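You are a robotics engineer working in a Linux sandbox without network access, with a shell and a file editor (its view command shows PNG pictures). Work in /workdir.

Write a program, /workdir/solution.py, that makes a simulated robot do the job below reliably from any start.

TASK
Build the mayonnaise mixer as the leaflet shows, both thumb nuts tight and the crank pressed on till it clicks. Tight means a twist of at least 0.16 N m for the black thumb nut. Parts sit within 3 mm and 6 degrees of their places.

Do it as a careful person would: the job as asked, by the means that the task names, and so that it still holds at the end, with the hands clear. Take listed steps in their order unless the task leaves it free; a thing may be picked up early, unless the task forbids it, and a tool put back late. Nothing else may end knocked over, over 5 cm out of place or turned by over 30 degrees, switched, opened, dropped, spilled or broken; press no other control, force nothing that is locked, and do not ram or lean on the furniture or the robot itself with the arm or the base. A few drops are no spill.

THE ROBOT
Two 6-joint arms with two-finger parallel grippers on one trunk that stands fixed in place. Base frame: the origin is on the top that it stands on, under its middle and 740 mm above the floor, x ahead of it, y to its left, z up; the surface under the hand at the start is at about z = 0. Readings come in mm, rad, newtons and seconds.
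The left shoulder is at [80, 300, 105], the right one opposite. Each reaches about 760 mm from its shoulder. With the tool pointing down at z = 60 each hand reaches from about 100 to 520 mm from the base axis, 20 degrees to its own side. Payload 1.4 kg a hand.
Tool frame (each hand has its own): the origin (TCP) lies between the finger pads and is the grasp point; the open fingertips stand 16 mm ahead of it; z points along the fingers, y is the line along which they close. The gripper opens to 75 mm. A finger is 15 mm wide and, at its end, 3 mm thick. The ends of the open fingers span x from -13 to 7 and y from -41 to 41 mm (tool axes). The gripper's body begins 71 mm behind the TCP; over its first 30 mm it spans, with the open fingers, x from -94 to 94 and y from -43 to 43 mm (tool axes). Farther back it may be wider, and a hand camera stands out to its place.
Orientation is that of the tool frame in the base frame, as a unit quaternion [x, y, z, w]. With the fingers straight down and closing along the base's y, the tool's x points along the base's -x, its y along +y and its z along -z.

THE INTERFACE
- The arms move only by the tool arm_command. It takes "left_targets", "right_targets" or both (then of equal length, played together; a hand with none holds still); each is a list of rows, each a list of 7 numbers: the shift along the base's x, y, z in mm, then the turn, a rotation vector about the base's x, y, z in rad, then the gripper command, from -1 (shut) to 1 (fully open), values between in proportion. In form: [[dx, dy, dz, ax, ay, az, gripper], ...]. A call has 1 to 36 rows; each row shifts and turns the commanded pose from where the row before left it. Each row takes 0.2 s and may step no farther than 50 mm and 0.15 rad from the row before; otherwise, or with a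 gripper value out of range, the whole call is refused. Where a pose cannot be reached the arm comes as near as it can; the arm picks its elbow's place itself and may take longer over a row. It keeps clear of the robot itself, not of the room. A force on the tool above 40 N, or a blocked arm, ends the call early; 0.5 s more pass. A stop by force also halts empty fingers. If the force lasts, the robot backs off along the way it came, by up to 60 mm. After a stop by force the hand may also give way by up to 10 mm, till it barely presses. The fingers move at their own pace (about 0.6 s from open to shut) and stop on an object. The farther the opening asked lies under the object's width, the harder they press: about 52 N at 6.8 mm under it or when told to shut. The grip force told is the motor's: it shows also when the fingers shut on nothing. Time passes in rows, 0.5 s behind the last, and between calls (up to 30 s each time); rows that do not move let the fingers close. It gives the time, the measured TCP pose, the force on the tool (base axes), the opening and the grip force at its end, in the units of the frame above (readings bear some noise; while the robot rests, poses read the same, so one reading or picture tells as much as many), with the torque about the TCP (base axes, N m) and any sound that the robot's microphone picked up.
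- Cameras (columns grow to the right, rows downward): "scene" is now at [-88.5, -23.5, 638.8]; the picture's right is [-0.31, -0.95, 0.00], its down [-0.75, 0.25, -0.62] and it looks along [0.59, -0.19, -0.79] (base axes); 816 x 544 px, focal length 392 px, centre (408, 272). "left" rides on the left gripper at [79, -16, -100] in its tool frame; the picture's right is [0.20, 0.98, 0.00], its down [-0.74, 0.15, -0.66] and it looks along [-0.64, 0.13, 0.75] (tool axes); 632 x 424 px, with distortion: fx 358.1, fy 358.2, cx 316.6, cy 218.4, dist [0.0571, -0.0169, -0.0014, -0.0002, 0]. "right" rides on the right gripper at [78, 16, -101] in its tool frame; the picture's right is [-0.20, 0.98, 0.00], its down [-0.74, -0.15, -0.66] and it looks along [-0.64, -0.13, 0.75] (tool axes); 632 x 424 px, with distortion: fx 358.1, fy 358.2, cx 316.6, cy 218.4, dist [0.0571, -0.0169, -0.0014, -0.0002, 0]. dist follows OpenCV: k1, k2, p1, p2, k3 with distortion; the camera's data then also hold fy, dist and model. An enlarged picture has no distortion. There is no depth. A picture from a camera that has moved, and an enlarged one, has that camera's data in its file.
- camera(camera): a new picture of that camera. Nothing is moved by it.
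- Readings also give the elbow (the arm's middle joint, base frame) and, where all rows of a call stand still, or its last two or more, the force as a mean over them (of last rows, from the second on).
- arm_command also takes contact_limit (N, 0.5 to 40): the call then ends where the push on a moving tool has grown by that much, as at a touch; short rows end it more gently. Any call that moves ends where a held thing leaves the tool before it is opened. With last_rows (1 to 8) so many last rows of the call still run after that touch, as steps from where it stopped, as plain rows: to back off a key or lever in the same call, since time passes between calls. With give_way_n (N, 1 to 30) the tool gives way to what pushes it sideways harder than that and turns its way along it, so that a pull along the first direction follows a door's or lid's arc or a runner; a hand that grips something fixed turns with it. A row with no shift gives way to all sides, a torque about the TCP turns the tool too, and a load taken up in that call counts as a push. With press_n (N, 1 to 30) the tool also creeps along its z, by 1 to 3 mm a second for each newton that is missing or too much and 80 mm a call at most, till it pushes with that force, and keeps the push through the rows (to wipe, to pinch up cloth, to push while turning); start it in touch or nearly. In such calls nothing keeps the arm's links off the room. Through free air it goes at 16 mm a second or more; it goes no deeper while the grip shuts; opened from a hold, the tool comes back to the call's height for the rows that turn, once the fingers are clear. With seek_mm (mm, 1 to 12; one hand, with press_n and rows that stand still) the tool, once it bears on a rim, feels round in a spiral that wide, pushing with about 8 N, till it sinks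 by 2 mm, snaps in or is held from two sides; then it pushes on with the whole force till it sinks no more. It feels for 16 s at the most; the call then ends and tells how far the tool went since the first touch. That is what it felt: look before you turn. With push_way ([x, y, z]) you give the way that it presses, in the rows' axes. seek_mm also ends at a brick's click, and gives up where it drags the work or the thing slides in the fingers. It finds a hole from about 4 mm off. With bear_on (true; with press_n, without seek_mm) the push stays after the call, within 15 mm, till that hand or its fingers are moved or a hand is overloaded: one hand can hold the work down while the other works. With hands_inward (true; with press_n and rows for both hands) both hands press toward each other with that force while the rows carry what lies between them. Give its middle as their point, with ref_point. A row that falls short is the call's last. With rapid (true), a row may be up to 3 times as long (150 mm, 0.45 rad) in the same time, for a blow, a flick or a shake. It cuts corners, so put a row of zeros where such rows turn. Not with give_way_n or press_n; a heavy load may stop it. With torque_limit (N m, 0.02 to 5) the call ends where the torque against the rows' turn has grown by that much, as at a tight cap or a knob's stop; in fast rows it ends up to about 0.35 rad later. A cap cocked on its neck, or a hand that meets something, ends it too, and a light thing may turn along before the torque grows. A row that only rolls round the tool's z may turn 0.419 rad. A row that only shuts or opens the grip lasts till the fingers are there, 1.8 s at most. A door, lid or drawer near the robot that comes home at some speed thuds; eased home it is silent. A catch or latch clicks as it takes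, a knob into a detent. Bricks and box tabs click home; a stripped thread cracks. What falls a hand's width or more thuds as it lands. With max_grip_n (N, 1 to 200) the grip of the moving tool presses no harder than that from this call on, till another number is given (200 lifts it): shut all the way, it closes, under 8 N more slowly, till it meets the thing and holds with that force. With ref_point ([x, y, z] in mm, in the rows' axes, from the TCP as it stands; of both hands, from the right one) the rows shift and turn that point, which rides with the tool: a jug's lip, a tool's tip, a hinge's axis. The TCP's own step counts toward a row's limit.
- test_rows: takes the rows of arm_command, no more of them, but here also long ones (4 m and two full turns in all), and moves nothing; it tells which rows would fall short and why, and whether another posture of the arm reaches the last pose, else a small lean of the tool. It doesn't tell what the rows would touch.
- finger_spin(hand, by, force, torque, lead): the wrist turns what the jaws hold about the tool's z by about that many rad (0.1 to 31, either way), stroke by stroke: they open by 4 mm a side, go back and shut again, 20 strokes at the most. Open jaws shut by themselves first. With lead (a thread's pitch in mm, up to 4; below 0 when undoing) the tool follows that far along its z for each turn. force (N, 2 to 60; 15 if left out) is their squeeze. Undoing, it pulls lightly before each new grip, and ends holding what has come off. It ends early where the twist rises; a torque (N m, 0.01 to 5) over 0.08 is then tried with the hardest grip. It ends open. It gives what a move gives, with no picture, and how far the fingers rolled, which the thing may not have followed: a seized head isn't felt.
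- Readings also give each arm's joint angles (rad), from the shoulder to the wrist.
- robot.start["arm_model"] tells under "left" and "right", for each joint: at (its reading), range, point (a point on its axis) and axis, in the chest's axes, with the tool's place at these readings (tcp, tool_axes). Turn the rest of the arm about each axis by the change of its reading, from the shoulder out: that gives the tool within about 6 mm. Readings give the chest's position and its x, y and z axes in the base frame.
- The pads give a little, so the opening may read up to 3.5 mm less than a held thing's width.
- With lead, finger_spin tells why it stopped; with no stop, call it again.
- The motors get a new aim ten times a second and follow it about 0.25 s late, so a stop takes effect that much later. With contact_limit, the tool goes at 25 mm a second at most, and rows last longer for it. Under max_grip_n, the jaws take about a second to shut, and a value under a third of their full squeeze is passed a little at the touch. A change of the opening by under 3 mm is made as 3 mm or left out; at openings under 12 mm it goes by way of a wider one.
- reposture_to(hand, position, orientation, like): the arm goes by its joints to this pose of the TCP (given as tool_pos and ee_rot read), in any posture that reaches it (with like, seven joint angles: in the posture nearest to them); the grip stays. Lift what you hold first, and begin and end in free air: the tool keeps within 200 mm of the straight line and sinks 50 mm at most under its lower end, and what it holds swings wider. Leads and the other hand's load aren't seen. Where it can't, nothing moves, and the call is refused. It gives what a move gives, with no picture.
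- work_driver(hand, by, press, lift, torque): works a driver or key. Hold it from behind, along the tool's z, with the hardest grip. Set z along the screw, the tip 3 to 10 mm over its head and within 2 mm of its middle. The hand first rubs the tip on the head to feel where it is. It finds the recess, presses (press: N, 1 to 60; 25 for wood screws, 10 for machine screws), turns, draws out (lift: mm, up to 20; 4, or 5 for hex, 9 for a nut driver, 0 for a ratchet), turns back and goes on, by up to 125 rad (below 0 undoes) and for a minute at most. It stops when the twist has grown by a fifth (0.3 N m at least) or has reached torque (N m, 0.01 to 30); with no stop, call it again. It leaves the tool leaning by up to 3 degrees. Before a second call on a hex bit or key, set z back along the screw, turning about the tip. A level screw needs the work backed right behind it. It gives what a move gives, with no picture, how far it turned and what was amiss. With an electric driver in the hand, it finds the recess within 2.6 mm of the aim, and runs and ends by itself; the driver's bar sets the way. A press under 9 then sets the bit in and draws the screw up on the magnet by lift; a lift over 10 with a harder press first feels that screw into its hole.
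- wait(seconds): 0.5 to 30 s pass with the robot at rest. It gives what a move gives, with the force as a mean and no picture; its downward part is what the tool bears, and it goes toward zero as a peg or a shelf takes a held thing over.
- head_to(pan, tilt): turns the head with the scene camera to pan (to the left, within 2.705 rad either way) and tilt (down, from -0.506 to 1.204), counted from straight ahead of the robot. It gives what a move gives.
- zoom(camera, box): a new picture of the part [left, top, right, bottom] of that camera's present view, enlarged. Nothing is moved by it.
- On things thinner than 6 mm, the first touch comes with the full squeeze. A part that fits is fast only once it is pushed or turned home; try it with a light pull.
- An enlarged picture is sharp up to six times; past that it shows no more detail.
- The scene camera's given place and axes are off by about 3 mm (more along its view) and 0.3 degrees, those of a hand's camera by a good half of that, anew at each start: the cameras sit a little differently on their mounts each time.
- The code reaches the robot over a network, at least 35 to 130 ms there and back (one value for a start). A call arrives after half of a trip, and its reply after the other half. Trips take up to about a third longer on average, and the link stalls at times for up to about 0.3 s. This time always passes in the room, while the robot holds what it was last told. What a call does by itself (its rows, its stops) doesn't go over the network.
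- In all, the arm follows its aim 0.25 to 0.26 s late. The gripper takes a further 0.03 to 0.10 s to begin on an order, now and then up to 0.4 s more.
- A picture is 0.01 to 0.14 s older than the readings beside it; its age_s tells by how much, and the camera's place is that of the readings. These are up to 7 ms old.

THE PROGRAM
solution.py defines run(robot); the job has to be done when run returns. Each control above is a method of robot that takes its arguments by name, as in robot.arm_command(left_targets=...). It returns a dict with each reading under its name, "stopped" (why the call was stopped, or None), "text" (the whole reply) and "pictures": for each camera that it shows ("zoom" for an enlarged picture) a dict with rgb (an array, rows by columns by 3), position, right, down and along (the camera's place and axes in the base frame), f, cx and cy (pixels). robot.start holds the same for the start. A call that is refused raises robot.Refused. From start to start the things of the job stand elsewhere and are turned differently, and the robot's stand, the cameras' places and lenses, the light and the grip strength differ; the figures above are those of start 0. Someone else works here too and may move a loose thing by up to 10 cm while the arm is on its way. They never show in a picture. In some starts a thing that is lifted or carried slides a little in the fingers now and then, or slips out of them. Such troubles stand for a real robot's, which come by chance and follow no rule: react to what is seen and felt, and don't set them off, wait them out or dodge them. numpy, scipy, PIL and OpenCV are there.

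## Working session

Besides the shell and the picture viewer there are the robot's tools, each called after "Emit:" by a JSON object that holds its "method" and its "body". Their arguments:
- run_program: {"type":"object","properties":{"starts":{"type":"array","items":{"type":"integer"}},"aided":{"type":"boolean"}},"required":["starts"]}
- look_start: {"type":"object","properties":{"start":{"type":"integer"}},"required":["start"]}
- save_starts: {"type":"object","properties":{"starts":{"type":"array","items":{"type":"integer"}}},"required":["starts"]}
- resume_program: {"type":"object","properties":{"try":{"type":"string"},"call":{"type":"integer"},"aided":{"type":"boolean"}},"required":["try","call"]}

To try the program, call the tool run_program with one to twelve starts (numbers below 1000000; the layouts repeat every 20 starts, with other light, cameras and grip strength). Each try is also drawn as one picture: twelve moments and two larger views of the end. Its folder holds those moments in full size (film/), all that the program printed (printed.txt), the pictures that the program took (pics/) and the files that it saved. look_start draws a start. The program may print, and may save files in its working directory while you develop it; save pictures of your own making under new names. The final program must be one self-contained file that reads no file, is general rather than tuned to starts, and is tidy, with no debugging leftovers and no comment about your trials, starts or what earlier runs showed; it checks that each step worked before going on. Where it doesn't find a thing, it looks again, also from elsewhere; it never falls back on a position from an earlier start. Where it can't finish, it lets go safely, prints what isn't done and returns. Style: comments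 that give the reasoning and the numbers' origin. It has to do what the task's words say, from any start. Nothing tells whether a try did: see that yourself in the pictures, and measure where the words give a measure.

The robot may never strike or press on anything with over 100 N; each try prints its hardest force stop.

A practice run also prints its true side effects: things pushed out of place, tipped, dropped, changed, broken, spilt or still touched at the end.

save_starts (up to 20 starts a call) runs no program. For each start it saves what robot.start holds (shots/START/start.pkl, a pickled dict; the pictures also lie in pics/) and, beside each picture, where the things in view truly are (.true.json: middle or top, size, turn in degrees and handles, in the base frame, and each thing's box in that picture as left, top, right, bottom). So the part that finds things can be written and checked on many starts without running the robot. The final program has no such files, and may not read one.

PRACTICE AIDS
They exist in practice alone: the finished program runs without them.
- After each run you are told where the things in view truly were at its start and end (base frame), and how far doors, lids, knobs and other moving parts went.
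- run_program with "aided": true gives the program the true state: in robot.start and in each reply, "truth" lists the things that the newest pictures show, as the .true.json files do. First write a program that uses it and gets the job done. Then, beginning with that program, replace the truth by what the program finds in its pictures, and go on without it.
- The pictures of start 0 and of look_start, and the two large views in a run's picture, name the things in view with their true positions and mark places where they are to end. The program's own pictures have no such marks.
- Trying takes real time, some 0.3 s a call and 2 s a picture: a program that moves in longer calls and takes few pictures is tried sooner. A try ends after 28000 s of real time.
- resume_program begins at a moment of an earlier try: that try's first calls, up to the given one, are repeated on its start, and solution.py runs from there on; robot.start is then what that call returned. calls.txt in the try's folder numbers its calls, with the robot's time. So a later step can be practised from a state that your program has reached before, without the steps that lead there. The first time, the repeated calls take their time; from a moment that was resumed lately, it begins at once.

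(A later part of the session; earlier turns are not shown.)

```bash
cd /workdir; cat dev/head.py dev/p4_parts.py; cat dev/p5_arm.py
```

```text
"""Builds the mayonnaise mixer as the leaflet shows it.

The joints' readings are millimetres and degrees off, and the parts fit to half a millimetre. So
every pose that matters is measured: models of the parts are laid over the edges in the pictures,
which places the parts, the hand and the cameras at once. The right hand builds. Over each seat its
own camera, the scene camera and the left hand's camera line the part up from three sides.

Each step is checked by what is seen and felt. After an upset the hand puts down what it holds,
the work place is surveyed anew, and the step is tried again.
"""
from p3_kin import *  #DEV


# ------------------------------------------------------------------ the kit
# Sizes were measured by laying these shapes over enlarged pictures of the parts. Each frame has
# z up from the part's underside as built in, and x along the stand toward the crank's end.

POSTS, JAR_AT, BEARINGS, AXLE, BOSS = (-95, 95), (-20, 0), (-39, -1), (48, 0), (-20, -38)
BOARD_TOP, REST_TOP = 12, 20                    # above the table
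FOOT_TOP, POST_TOP, ROD_TOP = 12, 128, 176      # above the stand's underside
BOARD_HALF = np.array([160.5, 340.5])


def stand_shape():
    shape = Shape().turned([(59, FOOT_TOP), (59, 23.4)], JAR_AT, rims=[1], bore=53).circle(55, 23.4, JAR_AT)
    for x in POSTS:
        shape.turned([(7.9, FOOT_TOP), (7.9, POST_TOP), (3, POST_TOP), (3, ROD_TOP - 1), (2, ROD_TOP)],
                     (x, 0), rims=[0, 1, 4])
    return shape


def rack_shape():
    """The two cups and the two sleeves that are fixed on the board, in the board's frame."""
    shape = Shape(slack=0.3)
    for at, outer, inner, top in (((-95, 295), 19.8, 15.7, 46.6), ((-95, 215), 19.8, 15.7, 46.6),
                                  ((115, -225), 8.4, 4.6, 30), ((115, -300), 8.4, 4.6, 30)):
        shape.turned([(outer, BOARD_TOP), (outer, top)], at, rims=[1], bore=inner).circle(inner, top, at)
    return shape


def rests_shape():
    """The two bars on the board that the strap lies on."""
    return (Shape().box((22, 58), (-63.5, -56.5), (BOARD_TOP, REST_TOP), False)
            .box((22, 58), (76.5, 83.5), (BOARD_TOP, REST_TOP), False))


def room_shape():
    """The table, the two walls, and room for the cloths and tins beside the board; board's frame."""
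    return (Shape(slack=1).box((-450, 400), (-600, 900), (-50, 0), False)
            .box((390, 440), (-600, 900), (0, 800), False).box((-900, 400), (-640, -585), (0, 800), False)
            .box((-180, 300), (365, 650), (0, 55), False).box((-70, 90), (-585, -405), (0, 45), False))


def leaflet_shape():
    """A sheet of 420 by 300 mm, x into it and z up along it, with the lines that frame its steps."""
    shape = Shape(4, 0.6).box((0, 8), (-210, 210), (0, 300), False)
    shape.path((0, 210, 0), (0, 210, 300), (0, -210, 300), (0, -210, 0))
    for z in (7.5, 95, 183, 270):
        shape.line((0, -201, z), (0, 201, z))
    for y in np.linspace(-201, 201, 6):
        shape.line((0, y, 95), (0, y, 270))
    return shape


def gear_shape(teeth, tip, root, height):
    shape, under = Shape(), Shape().circle(4.2, 0)
    for k in range(teeth):
        tooth = np.array([(r * np.cos(2 * np.pi * (k + at) / teeth), r * np.sin(2 * np.pi * (k + at) / teeth), 0)
                          for r, at in ((root, -0.325), (tip, -0.125), (tip, 0.125), (root, 0.325), (root, 0.675))])
        shape.path(*(tooth + Z * height))
        under.path(*tooth)
        for corner in tooth[1:3]:
            shape.line(corner + Z * height, corner)
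    shape.under = under.lines
    return shape.turned([((tip + root) / 2, 0), ((tip + root) / 2, height)], rims=[], outline=False)


def bridge_shape():
    shape = Shape(bar=True).box((-107, 107), (-26, 26), (0, 8))
    for x in POSTS:
        shape.turned([(9, 8), (9, 28)], (x, 0)).circle(3.5, 28, (x, 0)).circle(3.5, 0, (x, 0))
    for x in BEARINGS:
        shape.circle(18.8, 8, (x, 0)).circle(16.6, 8, (x, 0)).circle(16.6, 0, (x, 0))
    shape.turned([(10, 8), (10, 11), (4, 11), (4, 22.5), (3, 23.5)], AXLE, rims=[0, 1, 2, 4])
    return shape.turned([(10, 0), (10, 22)], BOSS).circle(6.3, 22, BOSS).circle(4.8, 0, BOSS)


def beater_shape():
    shape = Shape().turned([(3, 0), (3, 98), (13.4, 98), (16.3, 101), (16.3, 109), (18.5, 109), (18.5, 112),
                            (4, 112), (4, 126), (3, 127)], rims=[2, 3, 5, 6, 7, 9])
    for a in np.arange(1, 8, 2) * np.pi / 4:
        shape.wire(1, *[(r * np.cos(a), r * np.sin(a), z) for r, z in ((2, 1), (13.7, 7.5), (13.7, 65), (3, 80))])
    # The loops take up the room that they sweep, but hide nothing.
    return shape.turned([(3, 0), (14.7, 8), (14.7, 65), (3, 81)], rims=[], outline=False, bore=0.1)


def strap_shape():
    shape = Shape(bar=True).box((-107, 107), (-14, 14), (0, 6))
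    for z in (0, 6):
        shape.circle(7.9, z, AXLE).circle(3.7, z, (POSTS[0], 0)).circle(3.7, z, (POSTS[1], 0))
    return shape


def crank_shape():
    return (Shape().turned([(11.7, 0), (11.7, 17)]).circle(5.3, 0).box((10, 47), (-6, 6), (0, 5.6))
            .turned([(4.9, 5.6), (8.8, 16.5), (8.9, 31.7), (4.6, 37)], KNOB, rims=[3]))


KNOB = (41, 0)
PLAIN = 0.66                                    # the share of a thing's edges that a picture shows, as a rule
ROUND = np.arange(24) * np.pi / 12              # headings of the hand about a round hold


class Kind:
    """What is alike in parts of one sort.

    holds: where the fingers can take it to build it in, as (x, y, the height that they must stay above,
    width, headings, what speaks against it). spares: holds from any side that only serve to move it or turn
    it over, as (point, width, ways of closing). guides: the heights above its seat at which it has to find
    a hole or a pin. tilts: in degrees, how it lies as laid out, and how it mostly lies if it has toppled.
    down: the tilts at which it can be let go on the board. yaws: the turns about its own axis that look
    different. tint: its colour and some points inside the pieces that have it. spins: it may sit
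    at any turn. leans: it can lean on the board's edge. sides: by how much the fingers may be
    askew to its flanks. play: the tilts at which it can be brought in, as its holes are wide.
    catch: the height at which a thread or a snap stops it from sinking any farther by itself.
    flipped: the pose, upside down, in which it is just the same."""

    def __init__(self, shape, holds, guides, spares=(), tilts=((0,), ()), down=(0,), yaws=(0,), tint=None,
                 plain=PLAIN, teeth=0, spins=True, leans=False, sides=(0,), play=(0,), catch=0, flipped=None):
        self.shape, self.holds, self.guides, self.tilts, self.down = shape, holds, guides, tilts, down
        self.tint, self.plain, self.teeth, self.spins, self.leans = tint, plain, teeth, spins, leans
        self.sides, self.play, self.catch, self.spares, self.flipped = sides, play, catch, spares, flipped
        self.yaws = np.arange(3) * 2 * np.pi / 3 / teeth if teeth else yaws
        self.grain = np.clip(shape.radius / 38, 1, 3)       # mm: the smallest detail that counts in a search


def ring_of(radius, z, count=8):
    around = np.arange(count) * 2 * np.pi / count
    return np.c_[radius * np.cos(around), radius * np.sin(around), np.full(count, z)]


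ACROSS, FLANKS, FACES = ring_of(1, 0, 24), (Y, -Y), (Z, -Z)      # ways of closing the fingers on a spare hold

KINDS = {
    "jar": Kind(Shape().turned([(52, 0), (52, 105)], bore=48.6).circle(48.6, 105),
                [(50.3 * np.cos(a), 50.3 * np.sin(a), 84, 3.4, [a + np.pi / 2, a - np.pi / 2], 0) for a in ROUND],
                guides=[9], down=(0, 20), plain=0.45),
    "bridge": Kind(bridge_shape(), [(*BOSS, 0, 20, ROUND, 0), (*BOSS, 8, 20, ROUND, 0)], guides=[48],
                   spares=[((*BOSS, 13), 20, ACROSS), *(((x, 0, 4), 52, FLANKS) for x in (-70, 20, 70)),
                           *(((x, y, 4), 8, FACES) for x in (-70, 20, 70) for y in (-16, 16))],
                   down=(0, 30, -30, -60, -130), yaws=np.arange(72) * np.pi / 36, spins=False,
                   tint=("green", [(x, y, 8) for x in (-75, 25, 72) for y in (-18, 18)])),
    "beater": Kind(beater_shape(), [(0, 0, 112, 8, ROUND, 0), (0, 0, 80, 6, ROUND, 0.5)], guides=[108, 10],
                   spares=[(Z * 105, 33, ACROSS)], tilts=((0,), (88,)), down=(88,), teeth=4, plain=0.6),
    "small gear": Kind(gear_shape(25, 20.1, 17.3, 8).turned([(11, 8), (11, 15)]).circle(4.2, 15),
                       [(0, 0, 8, 22, ROUND, 0), (0, 0, 0, 40, ROUND, 0.3)], guides=[16],
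                       spares=[(Z * 4, 40, ACROSS), (Z * 7.5, 15, FACES)], down=(0, 30, 55, 88),
                       teeth=25, tint=("cream", ring_of(13, 8)), leans=True),
    "large gear": Kind(gear_shape(40, 31.2, 28.6, 8).turned([(10.7, 8), (10.7, 15), (7, 15), (7, 45), (5, 45),
                                                           (5, 57), (4, 58)], rims=[0, 1, 2, 3, 6]),
                       [(0, 0, 26, 14, ROUND, 0)], guides=[12.5], spares=[(Z * 30, 14, ACROSS), (Z * 4, 62, ACROSS)],
                       tilts=((0,), (118,)), down=(0, 25, 50, 118),
                       teeth=40, tint=("brass", ring_of(22, 5)), plain=0.62),
    "strap": Kind(strap_shape(), [(x, 0, z, 28, [0, np.pi], abs(x) / 60 + z / 6 + 1)
                                  for x in (0, -10, 10, -20, 20) for z in (-6, -0.5)],
                  spares=[((x, 0, 4), *hold) for x in range(-90, 91, 30) for hold in ((28, FLANKS), (6, FACES))],
                  sides=(-15, -12, -9, 0, 9, 12, 15), play=(-8, -4, 0, 4, 8), guides=[41, 28, 20], down=(0, 45, -45),
                  yaws=np.arange(72) * np.pi / 36, spins=False, plain=0.74, flipped=up(6) @ turn(X * np.pi),
                  tint=("steel", [(x, 0, 6) for x in (-75, -40, -5, 25, 72)])),
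    "nut": Kind(Shape().turned([(6.5, 0), (6.5, 4.5), (13.3, 4.5), (13.3, 16)]).circle(3.1, 16).circle(3.1, 0),
                [(0, 0, 2, 26.6, ROUND, 0)], guides=[14], spares=[(Z * 10, 26.6, ACROSS), (Z * 8, 16, FACES)],
                catch=6, down=(0, 20, 90), tint=("black", ring_of(8, 10)), leans=True),
    "crank": Kind(crank_shape(), [(0, 0, 1, 23.4, ROUND, 0), (0, 0, 6, 23.4, ROUND, 0.1)], guides=[13], catch=7,
                  spares=[(Z * 8.5, 23.4, ACROSS), ((*KNOB, 25), 17.8, ACROSS), (Z * 8.5, 17, FACES)],
                  tilts=((89, -89), (0,)), down=(0, 15, -15, 89, -89), spins=False, yaws=np.arange(36) * np.pi / 18,
                  tint=("red", [(*KNOB, z) for z in (17, 22, 27, 32)]), plain=0.58),
    "funnel": Kind(Shape().turned([(4.5, 0), (4.5, 20), (9, 20), (9, 39), (24, 59), (24, 73)],
                                  rims=[0, 2, 4, 5]).circle(20.4, 73),
                   [(0, 0, 57, 48, ROUND, 0), (0, 0, 22, 18, ROUND, 0.3)], guides=[20],
                   spares=[(Z * 66, 48, ACROSS), (Z * 30, 18, ACROSS), (Z * 10, 9, ACROSS)],
                   tilts=((0,), (72, 180)), down=(72,)),
    "pin": Kind(Shape().turned([(3.5, 0), (3.5, 59), (6, 59), (7.9, 61), (7.9, 74), (6, 76)], rims=[3, 4, 5]),
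                [(0, 0, 63, 16, ROUND, 0)], guides=[50], spares=[(Z * 68, 16, ACROSS), (Z * 30, 7, ACROSS)],
                tilts=((0,), (86,)), down=(86,), plain=0.56, tint=("red", [(0, 0, z) for z in (64, 68, 72)])),
}


class Part(Body):
    """A part of the mixer, and its seat: where the leaflet shows it, in the frame of what bears it."""

    def __init__(self, name, kind, bearer, seat):
        self.kind = KINDS[kind]
        super().__init__(name, self.kind.shape)
        self.bearer, self.seat = bearer, pose(seat)
        self.known = self.done = False
        self.fast = not self.kind.catch         # a thread has to be tight and a snap has to click; the rest only sit
        self.came_from = []                     # where it has lain on the board, the latest last
        self.failed = []                        # poses of the tool in which it was taken to no avail

    @property
    def place(self):
        """Its seat on the bearer as that sits now. However a bearer has spun, the heading is the stand's."""
        T = self.bearer.T @ self.seat
        if isinstance(self.bearer, Part) and self.bearer.kind.spins:
            axes = self.bearer.place[:3, :3]
            T[:3, :3] = rot(swing(axes[:, 2], T[:3, 2])) @ axes
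        return T

    @property
    def height(self):
        return (inv(self.place) @ self.T)[2, 3]

    @property
    def threaded(self):
        """Is it over its seat, and low enough to be on its pins or in its hole?"""
        x, y, z = (inv(self.place) @ self.T)[:3, 3]
        return np.hypot(x, y) < 8 and -5 < z < self.kind.guides[0] + 3

    @property
    def caught(self):
        """Has it got as far as its thread or snap?"""
        return self.threaded and self.kind.catch > 0 and self.height < self.kind.catch + 2.5

    @property
    def guided(self):
        """Is it so far on all of its pins that it can't but stay on them?"""
        return self.threaded and self.height < self.kind.guides[-1] - 6

    def miss(self):
        """How far its middle is off its place, and how askew it is: mm and rad."""
        step = step_to(self.place @ pose(self.shape.middle), self.T @ pose(self.shape.middle))
        return norm(step[:3]), angle(self.T[:3, 2], self.place[:3, 2]) if self.kind.spins else norm(step[3:])

    @property
    def in_place(self):
        """The task allows 3 mm and 6 degrees; one degree is kept for the pictures' error."""
        off, askew = self.miss()
        return off < 3 and askew < deg(5)

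    def goals(self):
        """The poses in which it can be brought to its seat, and what speaks against each."""
        ways = list(itertools.product(ROUND if self.kind.spins else [0], deg(self.kind.play)))
        return (np.array([self.place @ turn(Z * yaw) @ turn(X * tilt) for yaw, tilt in ways]),
                np.array([30 * tilt ** 2 for _, tilt in ways]))


def parts_in_order(stand):
    """The parts in the order of the leaflet's steps 2 to 11; step 1, the stand, is there already."""
    jar = Part("jar", "jar", stand, (*JAR_AT, FOOT_TOP + 2))
    bridge = Part("bridge", "bridge", stand, (0, 0, POST_TOP))
    sides = ("left", "right")
    beaters = [Part(f"{side} beater", "beater", bridge, (x, 0, -100)) for side, x in zip(sides, BEARINGS)]
    gears = [Part(f"{side} small gear", "small gear", beater, (0, 0, 112)) for side, beater in zip(sides, beaters)]
    large = Part("large gear", "large gear", bridge, (*AXLE, 11))
    strap = Part("strap", "strap", stand, (0, 0, POST_TOP + 28))
    nuts = [Part(f"{side} thumb nut", "nut", stand, (x, 0, POST_TOP + 34)) for side, x in zip(sides, POSTS)]
    crank = Part("crank", "crank", large, (0, 0, 45))
    funnel = Part("funnel", "funnel", bridge, (*BOSS, 2))
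    pin = Part("drip pin", "pin", funnel, (0, 0, 23))
    return [jar, bridge, *beaters, *gears, large, strap, *nuts, crank, funnel, pin]
from p4_parts import *  #DEV
from devlog import trace, record, checkpoint  #DEV


# ------------------------------------------------------------------ driving an arm

# A moving joint trails its aim by about this much (rad); it is added to the aim beforehand.
FRICTION = np.array([0.007, 0.020, 0.019, 0.022, 0.017, 0.013])
# The shoulder rubs the more the more it bears: its lag grows by this much of the upper arm's lean.
LOADED = np.array([0, 0.015, 0, 0, 0, 0])
MOST_LAG = 0.07                                 # more than this isn't friction or sag, but something in the way
# N mm for each rad that a joint is held off its aim.
STIFFNESS = np.array([80, 80, 80, 10, 10, 10]) * 1000.0
FINEST = 0.002                                  # rad; a joint can't be set more finely
FULL_OPENING = 75.0
PLAY = loose(1.5, 0.5)                          # what the gears' play and the links' bending leave unsure


class Upset(Exception):
    """A step didn't go as planned; the message says how."""


class Arm:
    """One arm. Postures are those that it truly has: the readings plus an offset, which its
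    camera measures whenever it sees known things."""

    def __init__(self, robot, side):
        self.robot, self.side, self.base = robot, side, SHOULDERS[side]
        self.offset = np.zeros(6)
        self.lags = np.array([-FRICTION, FRICTION])     # aim less reading, going down and going up
        # The lasting part of the readings' error, as six joint offsets and a shift of the base; how unsure it is.
        self.error, self.unsure = np.zeros(9), np.diag(np.r_[deg([1, 1, 1, 4, 4, 4]), 20, 20, 20] ** 2)
        self.tool = Body(side + " hand")
        self.bulk = Body(side + " arm", parent=self.tool, grow=1.0)
        self.held, self.grip, self.asked, self.clicked = None, 0, FULL_OPENING, False
        read = pose(robot.start[side + "_tool_pos"], Rotation.from_quat(robot.start[side + "_ee_rot"]).as_matrix())
        self.camera = Body(side + " camera", T=inv(read) @ camera_pose(robot.start["pictures"][side]), parent=self.tool)
        self.nominal = self.camera.local  #DEV
        self.take(robot.start)
        self.aim = self.read.copy()
        self.weigh_in(self.tool.T, loose(6, 90))        # the fingertips are some millimetres off, their axes far more

    def forward(self, q):
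        return links(q, self.base)[3]

    def inverse(self, T):
        return inverse(T, self.base)

    @property
    def q(self):
        return self.read + self.offset

    def room(self, q):
        return room_in_joints(q - self.offset)

    def posture(self, T):
        """The posture for that tool pose. Where a joint would be at its end, the TCP still gets
        there, and the hand is turned by up to 7 degrees instead."""
        q = self.inverse(T)
        low, high = LOWEST + 0.03 + self.offset, HIGHEST - 0.03 + self.offset
        stuck, weights = np.zeros(6, bool), np.array([1, 1, 1, 10, 10, 10])
        for _ in range(4):
            stuck |= (q < low) | (q > high)
            if stuck.any() and np.isfinite(q).all():
                q = q.clip(low, high)
                miss = weights * step_to(self.forward(q), T)
                q[~stuck] += np.linalg.lstsq(weights[:, None] * jacobian(q)[:, ~stuck], miss, rcond=None)[0]
        if not np.isfinite(q).all() or norm(step_to(self.forward(q), T) * weights) > 1.3:
            raise Upset(f"the {self.side} arm can't get there")
        return q

    def take(self, reply):
        self.reply = reply
        self.read = np.delete(reply[self.side + "_joint angles"], 2)    # the third of the seven isn't a joint
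        if self.side == "left":                 # it is the right arm's mirror image
            self.read = self.read * [-1, 1, 1, 1, -1, -1] + [0, 0, 0, 0, np.pi, 0]
        self.opening, self.twist = reply[self.side + "_opening"], reply[self.side + "_torque"][2]
        self.clicked |= bool(re.search("heard.*(snap|click)", reply["text"]))
        self.place_tool()

    def place_tool(self):
        self.tool.T = self.forward(self.q)
        balls = self.balls(self.q[None], self.opening)
        self.bulk.shape = Shape().beads(np.c_[apply(inv(self.tool.T), balls[0][0]), balls[1]])

    def balls(self, qs, opening):
        """The centres of the arm's balls for each posture, and their radii; the hand's come first."""
        frames = links(qs, self.base)
        sets = [(frames[3], hand_balls(opening, self.camera.local)), *zip(frames, BALLS_ON_LINKS[:3])]
        return (np.concatenate([b[:, :3] @ T[:, :3, :3].swapaxes(1, 2) + T[:, None, :3, 3] for T, b in sets], 1),
                np.concatenate([b[:, 3] for _, b in sets]))

    def slopes(self):
        return np.c_[jacobian(self.q), np.eye(6, 3)]

    def expected(self):
        """Where the tool is by the readings and their lasting error."""
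        return self.forward(self.read + self.error[:6])

    def doubt(self):
        """How unsure that is."""
        return self.slopes() @ self.unsure @ self.slopes().T + PLAY

    def weigh_in(self, T, doubt):
        """A Kalman filter's step: the tool was seen at T."""
        H = self.slopes()
        gain = self.unsure @ H.T @ np.linalg.inv(H @ self.unsure @ H.T + doubt)
        self.error = self.error + gain @ step_to(self.expected(), T)
        self.unsure = self.unsure - gain @ H @ self.unsure
        self.base = SHOULDERS[self.side] + self.error[6:]

    def learn_offset(self):
        """Take the tool's pose, as a picture has just shown it, for true."""
        self.weigh_in(self.tool.T, PLAY)
        self.offset = self.inverse(self.tool.T) - self.read
        self.place_tool()

    def send(self, aims, opening=None, **options):
        """Aim the joints at these angles, one set a row."""
        self.asked = self.asked if opening is None else min(opening, FULL_OPENING)
        # Rows that ask for more than a joint has would shift the robot's count of its aim.
        aims = [self.aim, *np.clip(aims, LOWEST + 0.01, HIGHEST - 0.01)]
        rows = []
        for a, b in zip(aims, aims[1:]):
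            for n in itertools.count(1):
                poses = self.forward(np.linspace(a, b, n + 1))
                steps = np.array([step_to(A, B) for A, B in zip(poses, poses[1:])])
                if (norm(steps.reshape(-1, 2, 3), axis=2) < [49, 0.148]).all():     # a row may be 50 mm and 0.15 rad
                    break
            rows += [[*step, 2 * self.asked / FULL_OPENING - 1] for step in steps]
        for i in range(0, len(rows), 36):
            self.take(self.robot.arm_command(**{self.side + "_targets": np.array(rows[i:i + 36]).tolist()}, **options))
            trace(self, rows[i:i + 36], aims[-1], options)  #DEV
            if self.reply["stopped"]:
                self.aim = self.read.copy()
                if "torque_limit" in options:   # such a stop is asked for
                    return
                raise Upset(f"the {self.side} arm was stopped: {self.reply['stopped']}")
            if "out of reach" in self.reply["text"]:
                self.aim_here()
                raise Upset(f"the {self.side} arm fell short")
        self.aim = aims[-1]

    def aim_here(self):
        """Rows are steps from the robot's own aim. Where that has strayed from ours, the one order
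        that names a pose outright brings the two together again."""
        here, reply = self.read, self.reply
        self.take(self.robot.reposture_to(hand=self.side, position=reply[self.side + "_tool_pos"],
                                          orientation=reply[self.side + "_ee_rot"],
                                          like=reply[self.side + "_joint angles"]))
        print('      aim_here', (self.read - here).round(3), self.reply['stopped'])  #DEV
        self.aim = self.read.copy() if self.reply["stopped"] else here

    def open_to(self, opening, **options):
        self.send([self.aim], opening, **options)

    def follow(self, path, learn=0.5, force=None, rest=2, **options):
        """Go through these postures, one a row, pushing with force (N) if given, and rest for some rows.
        Friction and sag change with posture and load, so the share learn of each joint's miss at the
        end is allowed for from now on; it has to be naught when the hand touches anything."""
        at, aim, aims, way = self.read, self.aim, [], np.zeros(6)
        push = 0 if force is None else jacobian(self.q)[:3].T @ force / STIFFNESS
        for want in np.asarray(path) - self.offset:
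            moves = abs(want - at) > FINEST     # else the joint keeps its aim
            way = np.where(moves, np.sign(want - at), way)
            lag = np.where(way > 0, self.lags[1], self.lags[0]) + way * LOADED * want[1]
            aim = np.where(moves, want + lag, aim)
            at = np.where(moves, want, at)
            aims.append(aim + push)
        self.send(aims + aims[-1:] * rest, **options)
        way[self.aim != aims[-1]] = 0           # a joint at its end tells nothing
        self.lags += learn * np.array([way < 0, way > 0]) * (at - self.read).clip(-0.03, 0.03)
        self.lags = self.lags.clip(-MOST_LAG, MOST_LAG)

    def line(self, goal, pace=6.0):
        """The postures on the straight way to that tool pose, pace mm (or 0.6 times as many degrees) apart."""
        step = step_to(self.tool.T, goal)
        n = int(max(norm(step[:3]), 100 * norm(step[3:])) / pace) + 1
        return [self.posture(moved(self.tool.T, step * (i + 1) / n)) for i in range(n)]

    def lift(self, height):
        """Raise the hand straight up. A new load makes it sag, so it is aimed higher by what is missing."""
        goal = aim = up(height) @ self.tool.T
        for _ in range(3):
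            self.follow(self.line(aim, 4), learn=0)
            missing = goal[2, 3] - self.tool.T[2, 3]
            if missing < 2.5:
                return
            aim = up(min(missing, 12)) @ aim
        if missing > 6:
            self.relax()
            raise Upset("what the hand holds doesn't come free")

    def relax(self, **options):
        """Aim where the arm is, so that it no longer pushes on anything."""
        self.send([self.read + self.lags.mean(0)], **options)

    def push(self, force):
        """Bear down with that force (N). Each joint is aimed past its place by just what it has to bear,
        so that the hand doesn't tilt, as it would if only its aim were lowered."""
        aim = self.read + self.lags.mean(0) - force * jacobian(self.q)[2] / STIFFNESS
        self.send([*np.linspace(self.aim, aim, 5)[1:], aim, aim])

    def seek(self):
        """Feel round for the hole under the load, and sink into it. It ends aiming where it is."""
        still = [0, 0, 0, 0, 0, 0, 2 * self.asked / FULL_OPENING - 1]
        self.take(self.robot.arm_command(**{self.side + "_targets": [still] * 2},
                                         press_n=8, seek_mm=4, push_way=[0, 0, -1]))
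        print('      seek', self.reply["stopped"], [l for l in self.reply['text'].splitlines() if 'went since' in l or 'sound' in l])  #DEV
        self.aim_here()

    def wrist_step(self, point, shift, yaw=None):
        """The turn of the wrist's joints that shifts this point sideways and, if asked, turns it about
        the upright. They have far less stick-slip than the three big joints."""
        J = jacobian(self.q)[:, 3:]
        moves = J[:3] + np.cross(J[3:].T, point - self.tool.T[:3, 3]).T
        A = np.r_[moves[:2], [J[5] * (0 if yaw is None else 100)], 15 * np.eye(3)]
        return np.r_[0, 0, 0, np.linalg.lstsq(A, np.r_[shift[:2], 100 * (yaw or 0), 0, 0, 0], rcond=None)[0]]
```

```bash
cd /workdir; cat dev/p7_bench.py
```

```text
from p6_find import *  #DEV


# ------------------------------------------------------------------ what is known of the work place

FLAT = loose(8, 0.01, z=0.01, yaw=3)            # for a thing that lies flat, and may have slid


def due(body, count):
    """How many of so many edge points a picture shows of the body, as a rule."""
    return count * (body.kind.plain if isinstance(body, Part) else PLAIN)


def share(views):
    """How much these views show of what they should; a few points alone count for little."""
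    return sum(found for _, found, _ in views) / (sum(due(body, count) for body, _, count in views) + 3)


class Bench:
    """The things on the table, the arms and the cameras, each where it was last seen to be."""

    def __init__(self, robot):
        self.robot = robot
        self.arm, self.watcher = Arm(robot, "right"), Arm(robot, "left")
        self.head = Body("scene camera", T=camera_pose(robot.start["pictures"]["scene"]))
        self.board = Body("board", Shape(4, 0.3).slab(*BOARD_HALF, BOARD_TOP, 5))
        self.rack, self.rests, self.room = (Body(name, shape, parent=self.board) for name, shape in (
            ("rack", rack_shape()), ("strap's rests", rests_shape()), ("room", room_shape())))
        self.leaflet = Body("leaflet", leaflet_shape())
        self.stand = Body("stand", stand_shape())
        self.foot = Body("stand's foot", Shape(2, 0.4).slab(120, 62, FOOT_TOP, 2), parent=self.stand)
        self.parts = parts_in_order(self.stand)
        self.fixtures, self.views = [], []
        self.cameras = {"scene": self.head, "right": self.arm.camera, "left": self.watcher.camera}
        self.lenses = {name: (data["f"], np.array([data["cx"], data["cy"]]), np.array(data["rgb"].shape[1::-1]))
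                       for name, data in robot.start["pictures"].items()}

    def things(self):
        return self.fixtures + [part for part in self.parts if part.known]

    def blockers(self):
        return self.things() + [self.arm.bulk, self.watcher.bulk]

    def over_board(self, points, border=0):
        return (abs(apply(inv(self.board.T), points)[..., :2]) < BOARD_HALF - border).all(-1)

    def picture(self, name):
        return Picture(self.robot.camera(camera=name)["pictures"][name], self.cameras[name])

    def enlarged(self, name, points, pixel):
        """One picture of all that lies between these points, with pixels of about that size (mm)."""
        f, centre, size = self.lenses[name]
        seen = apply(inv(self.cameras[name].T), points)
        uv = (centre + f * seen[:, :2] / np.maximum(seen[:, 2:], 50)).clip(0, size)
        tile = size / np.clip(np.median(seen[:, 2]) / f / pixel, 1.01, 6)
        middle, half = (uv.max(0) + uv.min(0)) / 2, ((uv.max(0) - uv.min(0) - tile) / 2).clip(0)
        columns, rows = (np.linspace(m - h, m + h, int(np.ceil(2 * h / (t - 3))) + 1).clip(t / 2, s - t / 2)
                         for m, h, t, s in zip(middle, half, tile, size))
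        tiles = [self.robot.zoom(camera=name, box=np.r_[at - tile / 2, at + tile / 2].tolist())["pictures"]["zoom"]
                 for at in np.array(list(itertools.product(columns, rows)))]
        return Picture(paste(tiles), self.cameras[name])

    def fit_best(self, pictures, bodies, judged, free, tries):
        """Fit in each of the ways given, as (reach, {frame: pose to begin from}), till the judged
        bodies show as plainly as they should. Keeps the best fit and returns how plain they are in it."""
        before = {frame: frame.local for frame in free}
        results = [(0, before, [])]
        for reach, starts in tries:
            for frame in free:
                frame.local = before[frame]
            for frame, T in starts.items():
                frame.T = T
            views = fit(pictures, bodies, free, self.blockers(), reach, before)
            verdicts = [view for view in views if view[0] in judged]
            results.append((share(verdicts), {frame: frame.local for frame in free}, views))
            # Where one of several cameras disagrees, the fit is off along the others' line of sight.
            agreed = len(pictures) == 1 or all(found > 0.6 * due(body, count) - 5 for body, found, count in verdicts)
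            if share(verdicts) > 0.85 and agreed:
                break
        score, poses, self.views = max(results, key=lambda result: result[0])
        if len(results) > 2: print('      tries', [round(float(r[0]), 2) for r in results[1:]])  #DEV
        for frame in free:
            frame.local = poses[frame]
        if len(results) > 2: print('      tries', [round(float(r[0]), 2) for r in results[1:]])  #DEV
        return score

    def seen(self, body, unseen=0):
        """How plainly the body, with all that rides on it, showed in the last fit; unseen if it was hardly in view."""
        views = [view for view in self.views if view[0].rides_on(body)]
        return share(views) if sum(count for _, _, count in views) > 25 else unseen

    def in_view(self, picture):
        return [body for body in self.things() if len(body.shape.edges(1e3 * X))
                and picture.shows(middle_of(body), -body.shape.radius / max(picture.pixel(middle_of(body)), 0.05))]

    def place_camera(self, arm, picture, subjects=()):
        """Find from its camera's picture where the hand truly is. Returns how sure that is.
        Subjects are no firm landmarks. What the picture can't tell is taken from the readings' lasting
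        error and not from the last picture, so that no mistake is handed on and piles up."""
        bodies = [body for body in self.in_view(picture) if body is not arm.held]
        if not bodies:
            return 0
        last, doubt = arm.tool.T, arm.doubt()
        arm.tool.T = arm.expected()
        free = {arm.tool: doubt, **{body: subjects[body] for body in subjects if body in bodies}}

        def tries():
            yield 10, {arm.tool: last}
            for T in aim_camera(picture, arm.tool, bodies, self.blockers(), doubt + loose(3, 0.7)):
                yield 10, {arm.tool: T}

        return self.fit_best([picture], bodies, bodies, free, tries())

    def look(self, subjects=(), point=None, guess=None):
        """Measure where the hand is, and the subjects: a dict of bodies and how far each may be off.
        With a point, the two far cameras look there as well. They stand at right angles, so that
        each sees the way that the other can't. guess: where else the subjects may well be."""
        arm, pictures = self.arm, [self.picture("right")]
        before = arm.tool.T  #DEV
        free = {arm.tool: loose(1.5, 0.4), self.stand: loose(0.3, 0.02, z=0.02, yaw=0.1)}
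        if point is not None:
            self.watcher.take(arm.reply)        # soft joints creep at rest, by some degrees in ten minutes
            pictures += [self.enlarged(name, point[None], 0.3) for name in ("scene", "left")]
            free.update({self.head: loose(0.2, 0.02), self.watcher.tool: loose(0.5, 0.08)})
            wb = self.watcher.tool.T  #DEV
        laid = {body: body.local for body in subjects}
        sure = self.place_camera(arm, pictures[0], subjects)
        if sure < 0.5:                          # such a fit tells nothing about the subjects
            for body, local in laid.items():
                body.local = local
        bodies = list(dict.fromkeys(body for picture in pictures for body in self.in_view(picture)))
        free.update({body: loose(0.5, 0.2, z=0.1, yaw=1) for body in bodies if body in self.parts and not body.parent})
        free.update(subjects)
        # A fit can lock on the wrong tooth or rim, so one that is poor is begun anew from other likely poses.
        rng = np.random.default_rng(0)
        others = [(14, {body: moved(body.T, rng.multivariate_normal(np.zeros(6), free[body])) for body in subjects})
                  for _ in range(8 if subjects else 0)]
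        tries = [(6, {}), *[(8, guess)] * bool(guess), (14, {}), (30, {}), *others]
        self.fit_best(pictures, bodies, list(subjects) or bodies, free, tries)
        if point is not None and self.seen(self.stand, unseen=1) < 0.7:        # it may have been nudged
            built = [body for body in bodies if body.rides_on(self.stand)]
            free.update({self.stand: FLAT, arm.tool: loose(5, 1)})
            self.fit_best(pictures, bodies, built, free, [(14, {}), (30, {})])
        if point is not None:
            print('      watcher', (apply(self.watcher.tool.T @ inv(wb), point) - point).round(1))  #DEV
            self.watcher.learn_offset()
        if sure > 0.5:
            arm.learn_offset()
        else:
            arm.place_tool()
        n = record(" ".join(b.name for b in subjects), pictures, self.things(), self.blockers())  #DEV
        d = step_to(before, arm.tool.T); print(f'    look {n} sure {sure:.2f} hand', d[:3].round(1), 'offset', np.degrees(arm.offset).round(1), {b.name: round(float(self.seen(b, -1)), 2) for b in [*subjects, self.stand]})  #DEV

    def grey(self, picture):
        """The board's colour in this picture, by which the light's cast is told."""
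        points = apply(self.board.T, [(x, y, BOARD_TOP) for x in range(-150, 151, 10) for y in range(-330, 331, 10)])
        points = points[picture.shows(points)]
        points = points[~hidden(points, picture.camera.T[:3, 3], self.blockers())]
        if not len(points):
            return np.median(picture.log[::9, ::9], (0, 1))
        return np.median(picture.sample(picture.log, picture.project(points)), 0)

    def lay(self, part, eye):
        """Slide a loose part along its line of sight till it rests on what is under it."""
        leaning = part.kind.leans and 0.3 < abs(part.T[2, 2]) < 0.97
        levels = {self.foot: BOARD_TOP + FOOT_TOP, self.rests: REST_TOP, self.board: BOARD_TOP, None: 0}
        for bearer, level in levels.items():
            ray = middle_of(part) - eye
            part.T = pose(ray * (level - lowest(part.shape, part.T)) / ray[2]) @ part.T
            # Only a long part reaches from one rest to the other; the others bear what has its middle on them.
            if bearer is self.rests:
                borne = part.shape.radius > 70 and overlap(Body("", part.shape, pose(-2 * Z) @ part.T), bearer) > 1
            else:
                under = [[*middle_of(part)[:2], level - 5]]
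                borne = bearer and bearer.shape.distance(apply(inv(bearer.T), under))[0] < 0
            if borne and not leaning:
                break

    def find_stand(self, search):
        both = stand_shape().slab(120, 62, FOOT_TOP, 2)
        found = [search.shifted(both, pose((x, y, BOARD_TOP), rot(Z * yaw)), 70, 3.5)
                 for x in (220, 340, 460) for y in (-430, -310, -190, -70) for yaw in deg(np.arange(-120, -59, 4))]
        return max(found, key=lambda item: item[0])[1]

    def find_fixtures(self, picture):
        """Find the stand, and from it the board under it and the leaflet behind it."""
        search = Search(picture, [self.arm.bulk])
        self.stand.T = self.find_stand(search)
        fit([picture], [self.stand, self.foot], {self.stand: FLAT}, [self.stand, self.foot], 24)
        # The board's middle lies some 80 mm behind the stand, and the leaflet leans back at its far edge.
        for body, start in ((self.board, pose((0, 80, -BOARD_TOP), rot(Z * np.pi / 2))),
                            (self.leaflet, pose((0, 257, 4 - BOARD_TOP), rot(Z * np.pi / 2) @ rot(Y * 0.509)))):
            found = [search.shifted(body.shape, self.stand.T @ moved(start, np.r_[dx, dy, 0, Z * yaw]), 25, 2.5)
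                     for dx in (-80, -40, 0, 40, 80) for dy in (-40, 0, 40) for yaw in deg(np.arange(-6, 6.1, 1.5))]
            body.T = max(found, key=lambda item: item[0])[1]
            fit([picture], [body], {body: FLAT}, [self.stand, self.foot, self.arm.bulk], 24)
        bodies = [self.stand, self.foot, self.board, self.rack, self.leaflet]
        # The table is level and the sizes are known, which tells the camera's height and tilt.
        free = {self.stand: FLAT, self.board: FLAT, self.leaflet: loose(5, 1.5),
                self.head: loose(0.01, 0.3, z=6, yaw=0.01)}
        for reach in (32, 10):
            views = fit([picture], bodies, free, bodies + [self.arm.bulk], reach)
        print({b.name: round(f / n, 2) for b, f, n in views})  #DEV
        if share([view for view in views if view[0] is self.stand]) > SURE:
            self.fixtures = bodies + [self.rests, self.room]

    def check_fixtures(self, picture):
        """The board and the stand are loose, too."""
        bodies = [self.board, self.rack]
        self.fit_best([picture], bodies, bodies, {self.board: FLAT}, [(6, {}), (24, {})])

        def tries():
            yield from ((6, {}), (24, {}))
            yield 24, {self.stand: self.find_stand(Search(picture, [self.arm.bulk]))}

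        bodies = [body for body in self.things() if body.rides_on(self.stand)]
        if self.fit_best([picture], bodies, bodies, {self.stand: 100 * FLAT}, tries()) < 0.6:
            raise Upset("the stand isn't to be seen")

    def check_parts(self, picture):
        """Forget the places of the loose parts that this picture would show there, but doesn't."""
        for part in self.parts:
            if part.known and not part.done and len(visible_edges(part, picture, self.blockers())) \
                    > 0.6 * len(visible_edges(part, picture, [], border=-np.inf)):
                free = {part: doubt_at_rest(part)}
                part.known = self.fit_best([picture], [part], [part], free, [(6, {}), (16, {})]) > 0.6

    def find_parts(self, picture):
        """Look for the parts that are missing, lying as they do by themselves on the board or within 110 mm of it."""
        search = Search(picture, self.blockers(), self.grey(picture))
        # Large and plain things first: what they explain can't be mistaken for something else.
        for fallen, kind in itertools.product((0, 1), sorted(KINDS.values(), key=lambda kind: -kind.shape.radius)):
            missing = [part for part in self.parts if part.kind is kind and not part.known]
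            if not missing:
                continue
            cell = 110 if kind.shape.radius > 100 else 70
            xs, ys = (np.linspace(cell / 2 - half, half - cell / 2, int(2 * half / cell) + 1)
                      for half in BOARD_HALF + 110)
            cells = [c for c in apply(self.board.T, list(itertools.product(xs, ys, [BOARD_TOP])))
                     if picture.shows(c, -60) and (not kind.tint or search.coloured(c, cell, kind.tint[0]))]
            starts = [resting(kind.shape, R, c, BOARD_TOP) for c in cells for R in rests(kind, kind.tilts[fallen])]
            found = self.likely(search, missing[0], starts, cell)
            if kind.leans and not fallen:
                found += self.likely(search, missing[0], self.leaning(kind), cell)
            for _, T in sorted(found, key=lambda item: -item[0]):
                if missing:
                    part = missing[0]
                    part.T = T
                    # It is judged anew, as its twin may have taken those edges meanwhile.
                    score = search.support(part)
                    free = self.has_room(part, 3)  #DEV
                    if DEBUG or score > .55: print('  ', part.name, round(score, 2), middle_of(part).round(), round(np.degrees(angle(T[:3, 2], Z))), free)  #DEV
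                    # What shows in full is there, even if it has come to lie on or against something else.
                    if score > (SURE if self.has_room(part, 3) else 0.95):
                        part.known = True
                        search.explain(missing.pop(0))

    def has_room(self, part, tolerance):
        return all(overlap(part, other) < tolerance for other in self.things() if other not in (part, self.board))

    def leaning(self, kind):
        """Poses in which a flat part leans on the board's edges, with its low side on the table."""
        starts = []
        for axis, side in itertools.product((0, 1), (-1, 1)):
            out, along = side * self.board.T[:3, axis], self.board.T[:3, 1 - axis]
            half = BOARD_HALF[1 - axis]
            for s, tilt in itertools.product(np.arange(35 - half, half, 70), deg([22, 35, 47, 59])):
                middle = self.board.T[:3, 3] + out * (BOARD_HALF[axis] + 8) + along * s
                starts += [resting(kind.shape, rot(np.cross(Z, out) * tilt) @ rot(Z * yaw), middle, 0)
                           for yaw in kind.yaws]
        return starts

    def likely(self, search, part, starts, cell):
        """The few best poses for the part near those starts, each fitted and scored."""
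        kind, picture = part.kind, search.picture
        found = [search.shifted(kind.shape, T, 0.62 * cell, kind.grain, kind.tint) for T in starts]
        scored = []
        for T in itertools.islice(distinct(kind, found), 100):
            part.T = T
            if not self.has_room(part, 6) or hidden(apply(T, kind.shape.skin), search.eye, search.known).mean() > 0.8:
                continue
            for reach in (8 * kind.grain, 6, 4):
                self.lay(part, search.eye)
                fit([picture], [part], {part: doubt_at_rest(part)}, search.known, reach)
                line_up_teeth(part, [picture], search.known)
            scored.append((search.support(part), part.T))
            if len(scored) == 10:
                break
        return scored


class Hunt:
    """The search for one part that is lost. After a fall it may lie anyhow and on top of anything, which
    one picture can't tell. So what one suggests is only believed once another, from elsewhere, bears it out."""

    def __init__(self, bench, part, likely):
        self.bench, self.part, self.likely = bench, part, likely
        self.searches, self.guesses, self.followed = [], [], []
        self.best = 0, part.T

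    def middles(self, picture):
        """Points 11 degrees of view apart where the part may be: on and round the board, or up on the stand."""
        bench, eye = self.bench, picture.camera.T[:3, 3]
        counts = np.ceil(picture.size / picture.f / 0.2)
        rays = np.array([picture.ray(picture.size * (np.array(ij) + 0.5) / counts)
                         for ij in np.ndindex(*counts.astype(int))])
        low, *high = (eye + rays * (z - eye[2]) / rays[:, 2:] for z in (30, 100, 170))
        high = np.concatenate(high)
        points = np.r_[low[bench.over_board(low, -250)],
                       high[(abs(apply(inv(bench.stand.T), high)[:, :2]) < (170, 100)).all(1)]]
        return points[picture.shows(points)]

    def add(self, picture):
        bench, part, tint = self.bench, self.part, self.part.kind.tint
        # The arm moves on, so the picture keeps the camera's place and the arm's as they were.
        picture.camera, *arms = (Body(b.name, b.shape, b.T, grow=b.grow)
                                 for b in (picture.camera, bench.arm.bulk, bench.watcher.bulk))
        search = Search(picture, bench.things() + arms, bench.grey(picture))
        for _, T, first in self.guesses:
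            self.check(T, first, search)
        middles = [middle for middle in self.middles(picture)
                   if not tint or search.coloured(middle, 0.14 * norm(middle - search.eye), tint[0])]
        for T in [*self.likely, *search.tumbled(part.kind, middles)] if self.best[0] < 0.9 else []:
            score = self.fit(T, [search])
            if score > 0.45:
                self.guesses.append((score, part.T, search))
                if DEBUG: print('      guess', round(score, 2), middle_of(part).round(), round(np.degrees(angle(part.T[:3, 2], Z))))  #DEV
                for second in self.searches:
                    self.check(self.guesses[-1][1], search, second)
        self.searches.append(search)

    def fit(self, T, searches):
        """Fit the part from there to these pictures. Returns its support, with the worst counted twice."""
        part, pictures, things = self.part, [search.picture for search in searches], self.bench.things()
        part.T = T
        for reach in (8 * part.kind.grain, 6, 4):
            fit(pictures, [part], {part: loose(4, 8)}, things, reach)
            line_up_teeth(part, pictures, things)
        if part.kind.flipped is not None and part.T[2, 2] < 0:
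            part.T = part.T @ part.kind.flipped
        supports = [search.support(part) for search in searches]
        self.supports = np.round(supports, 2)  #DEV
        return np.mean([*supports, min(supports)])

    def check(self, T, first, second):
        """The first picture leaves open how far off the part is; the second has to show it on that line."""
        part = self.part
        part.T = T
        middle = middle_of(part)
        if angle(middle - first.eye, middle - second.eye) > deg(15) and second.picture.shows(middle, -50):
            shifts = np.outer(np.arange(-80, 81, 1.5), unit(middle - first.eye))
            score = self.fit(pose(second.best_shift(part, shifts)) @ T, [first, second])
            # Things neither float nor reach into each other, which also tells a nut's top from its underside.
            deep = max(overlap(part, other) for other in self.bench.things()) if not part.threaded else 0
            if score > 0.5: print('      pair', first.picture.camera.name, second.picture.camera.name, self.supports, round(score, 2), middle_of(part).round(), round(np.degrees(angle(part.T[:3, 2], Z))), 'deep', round(deep, 1))  #DEV
            self.best = max(self.best, (score - 0.03 * np.clip(abs(deep) - 1.5, 0, 6), part.T), key=lambda item: item[0])

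    def lead(self):
        """Where the best guess that hasn't been followed up yet puts the part, and the eye that saw it; or None."""
        for score, T, search in sorted(self.guesses, key=lambda guess: -guess[0]):
            middle = apply(T, self.part.shape.middle)
            if score > SURE and sum(norm(middle - other) < 50 for other in self.followed) < 2:
                self.followed.append(middle)
                return middle, search.eye
DEBUG=0 #DEV
```

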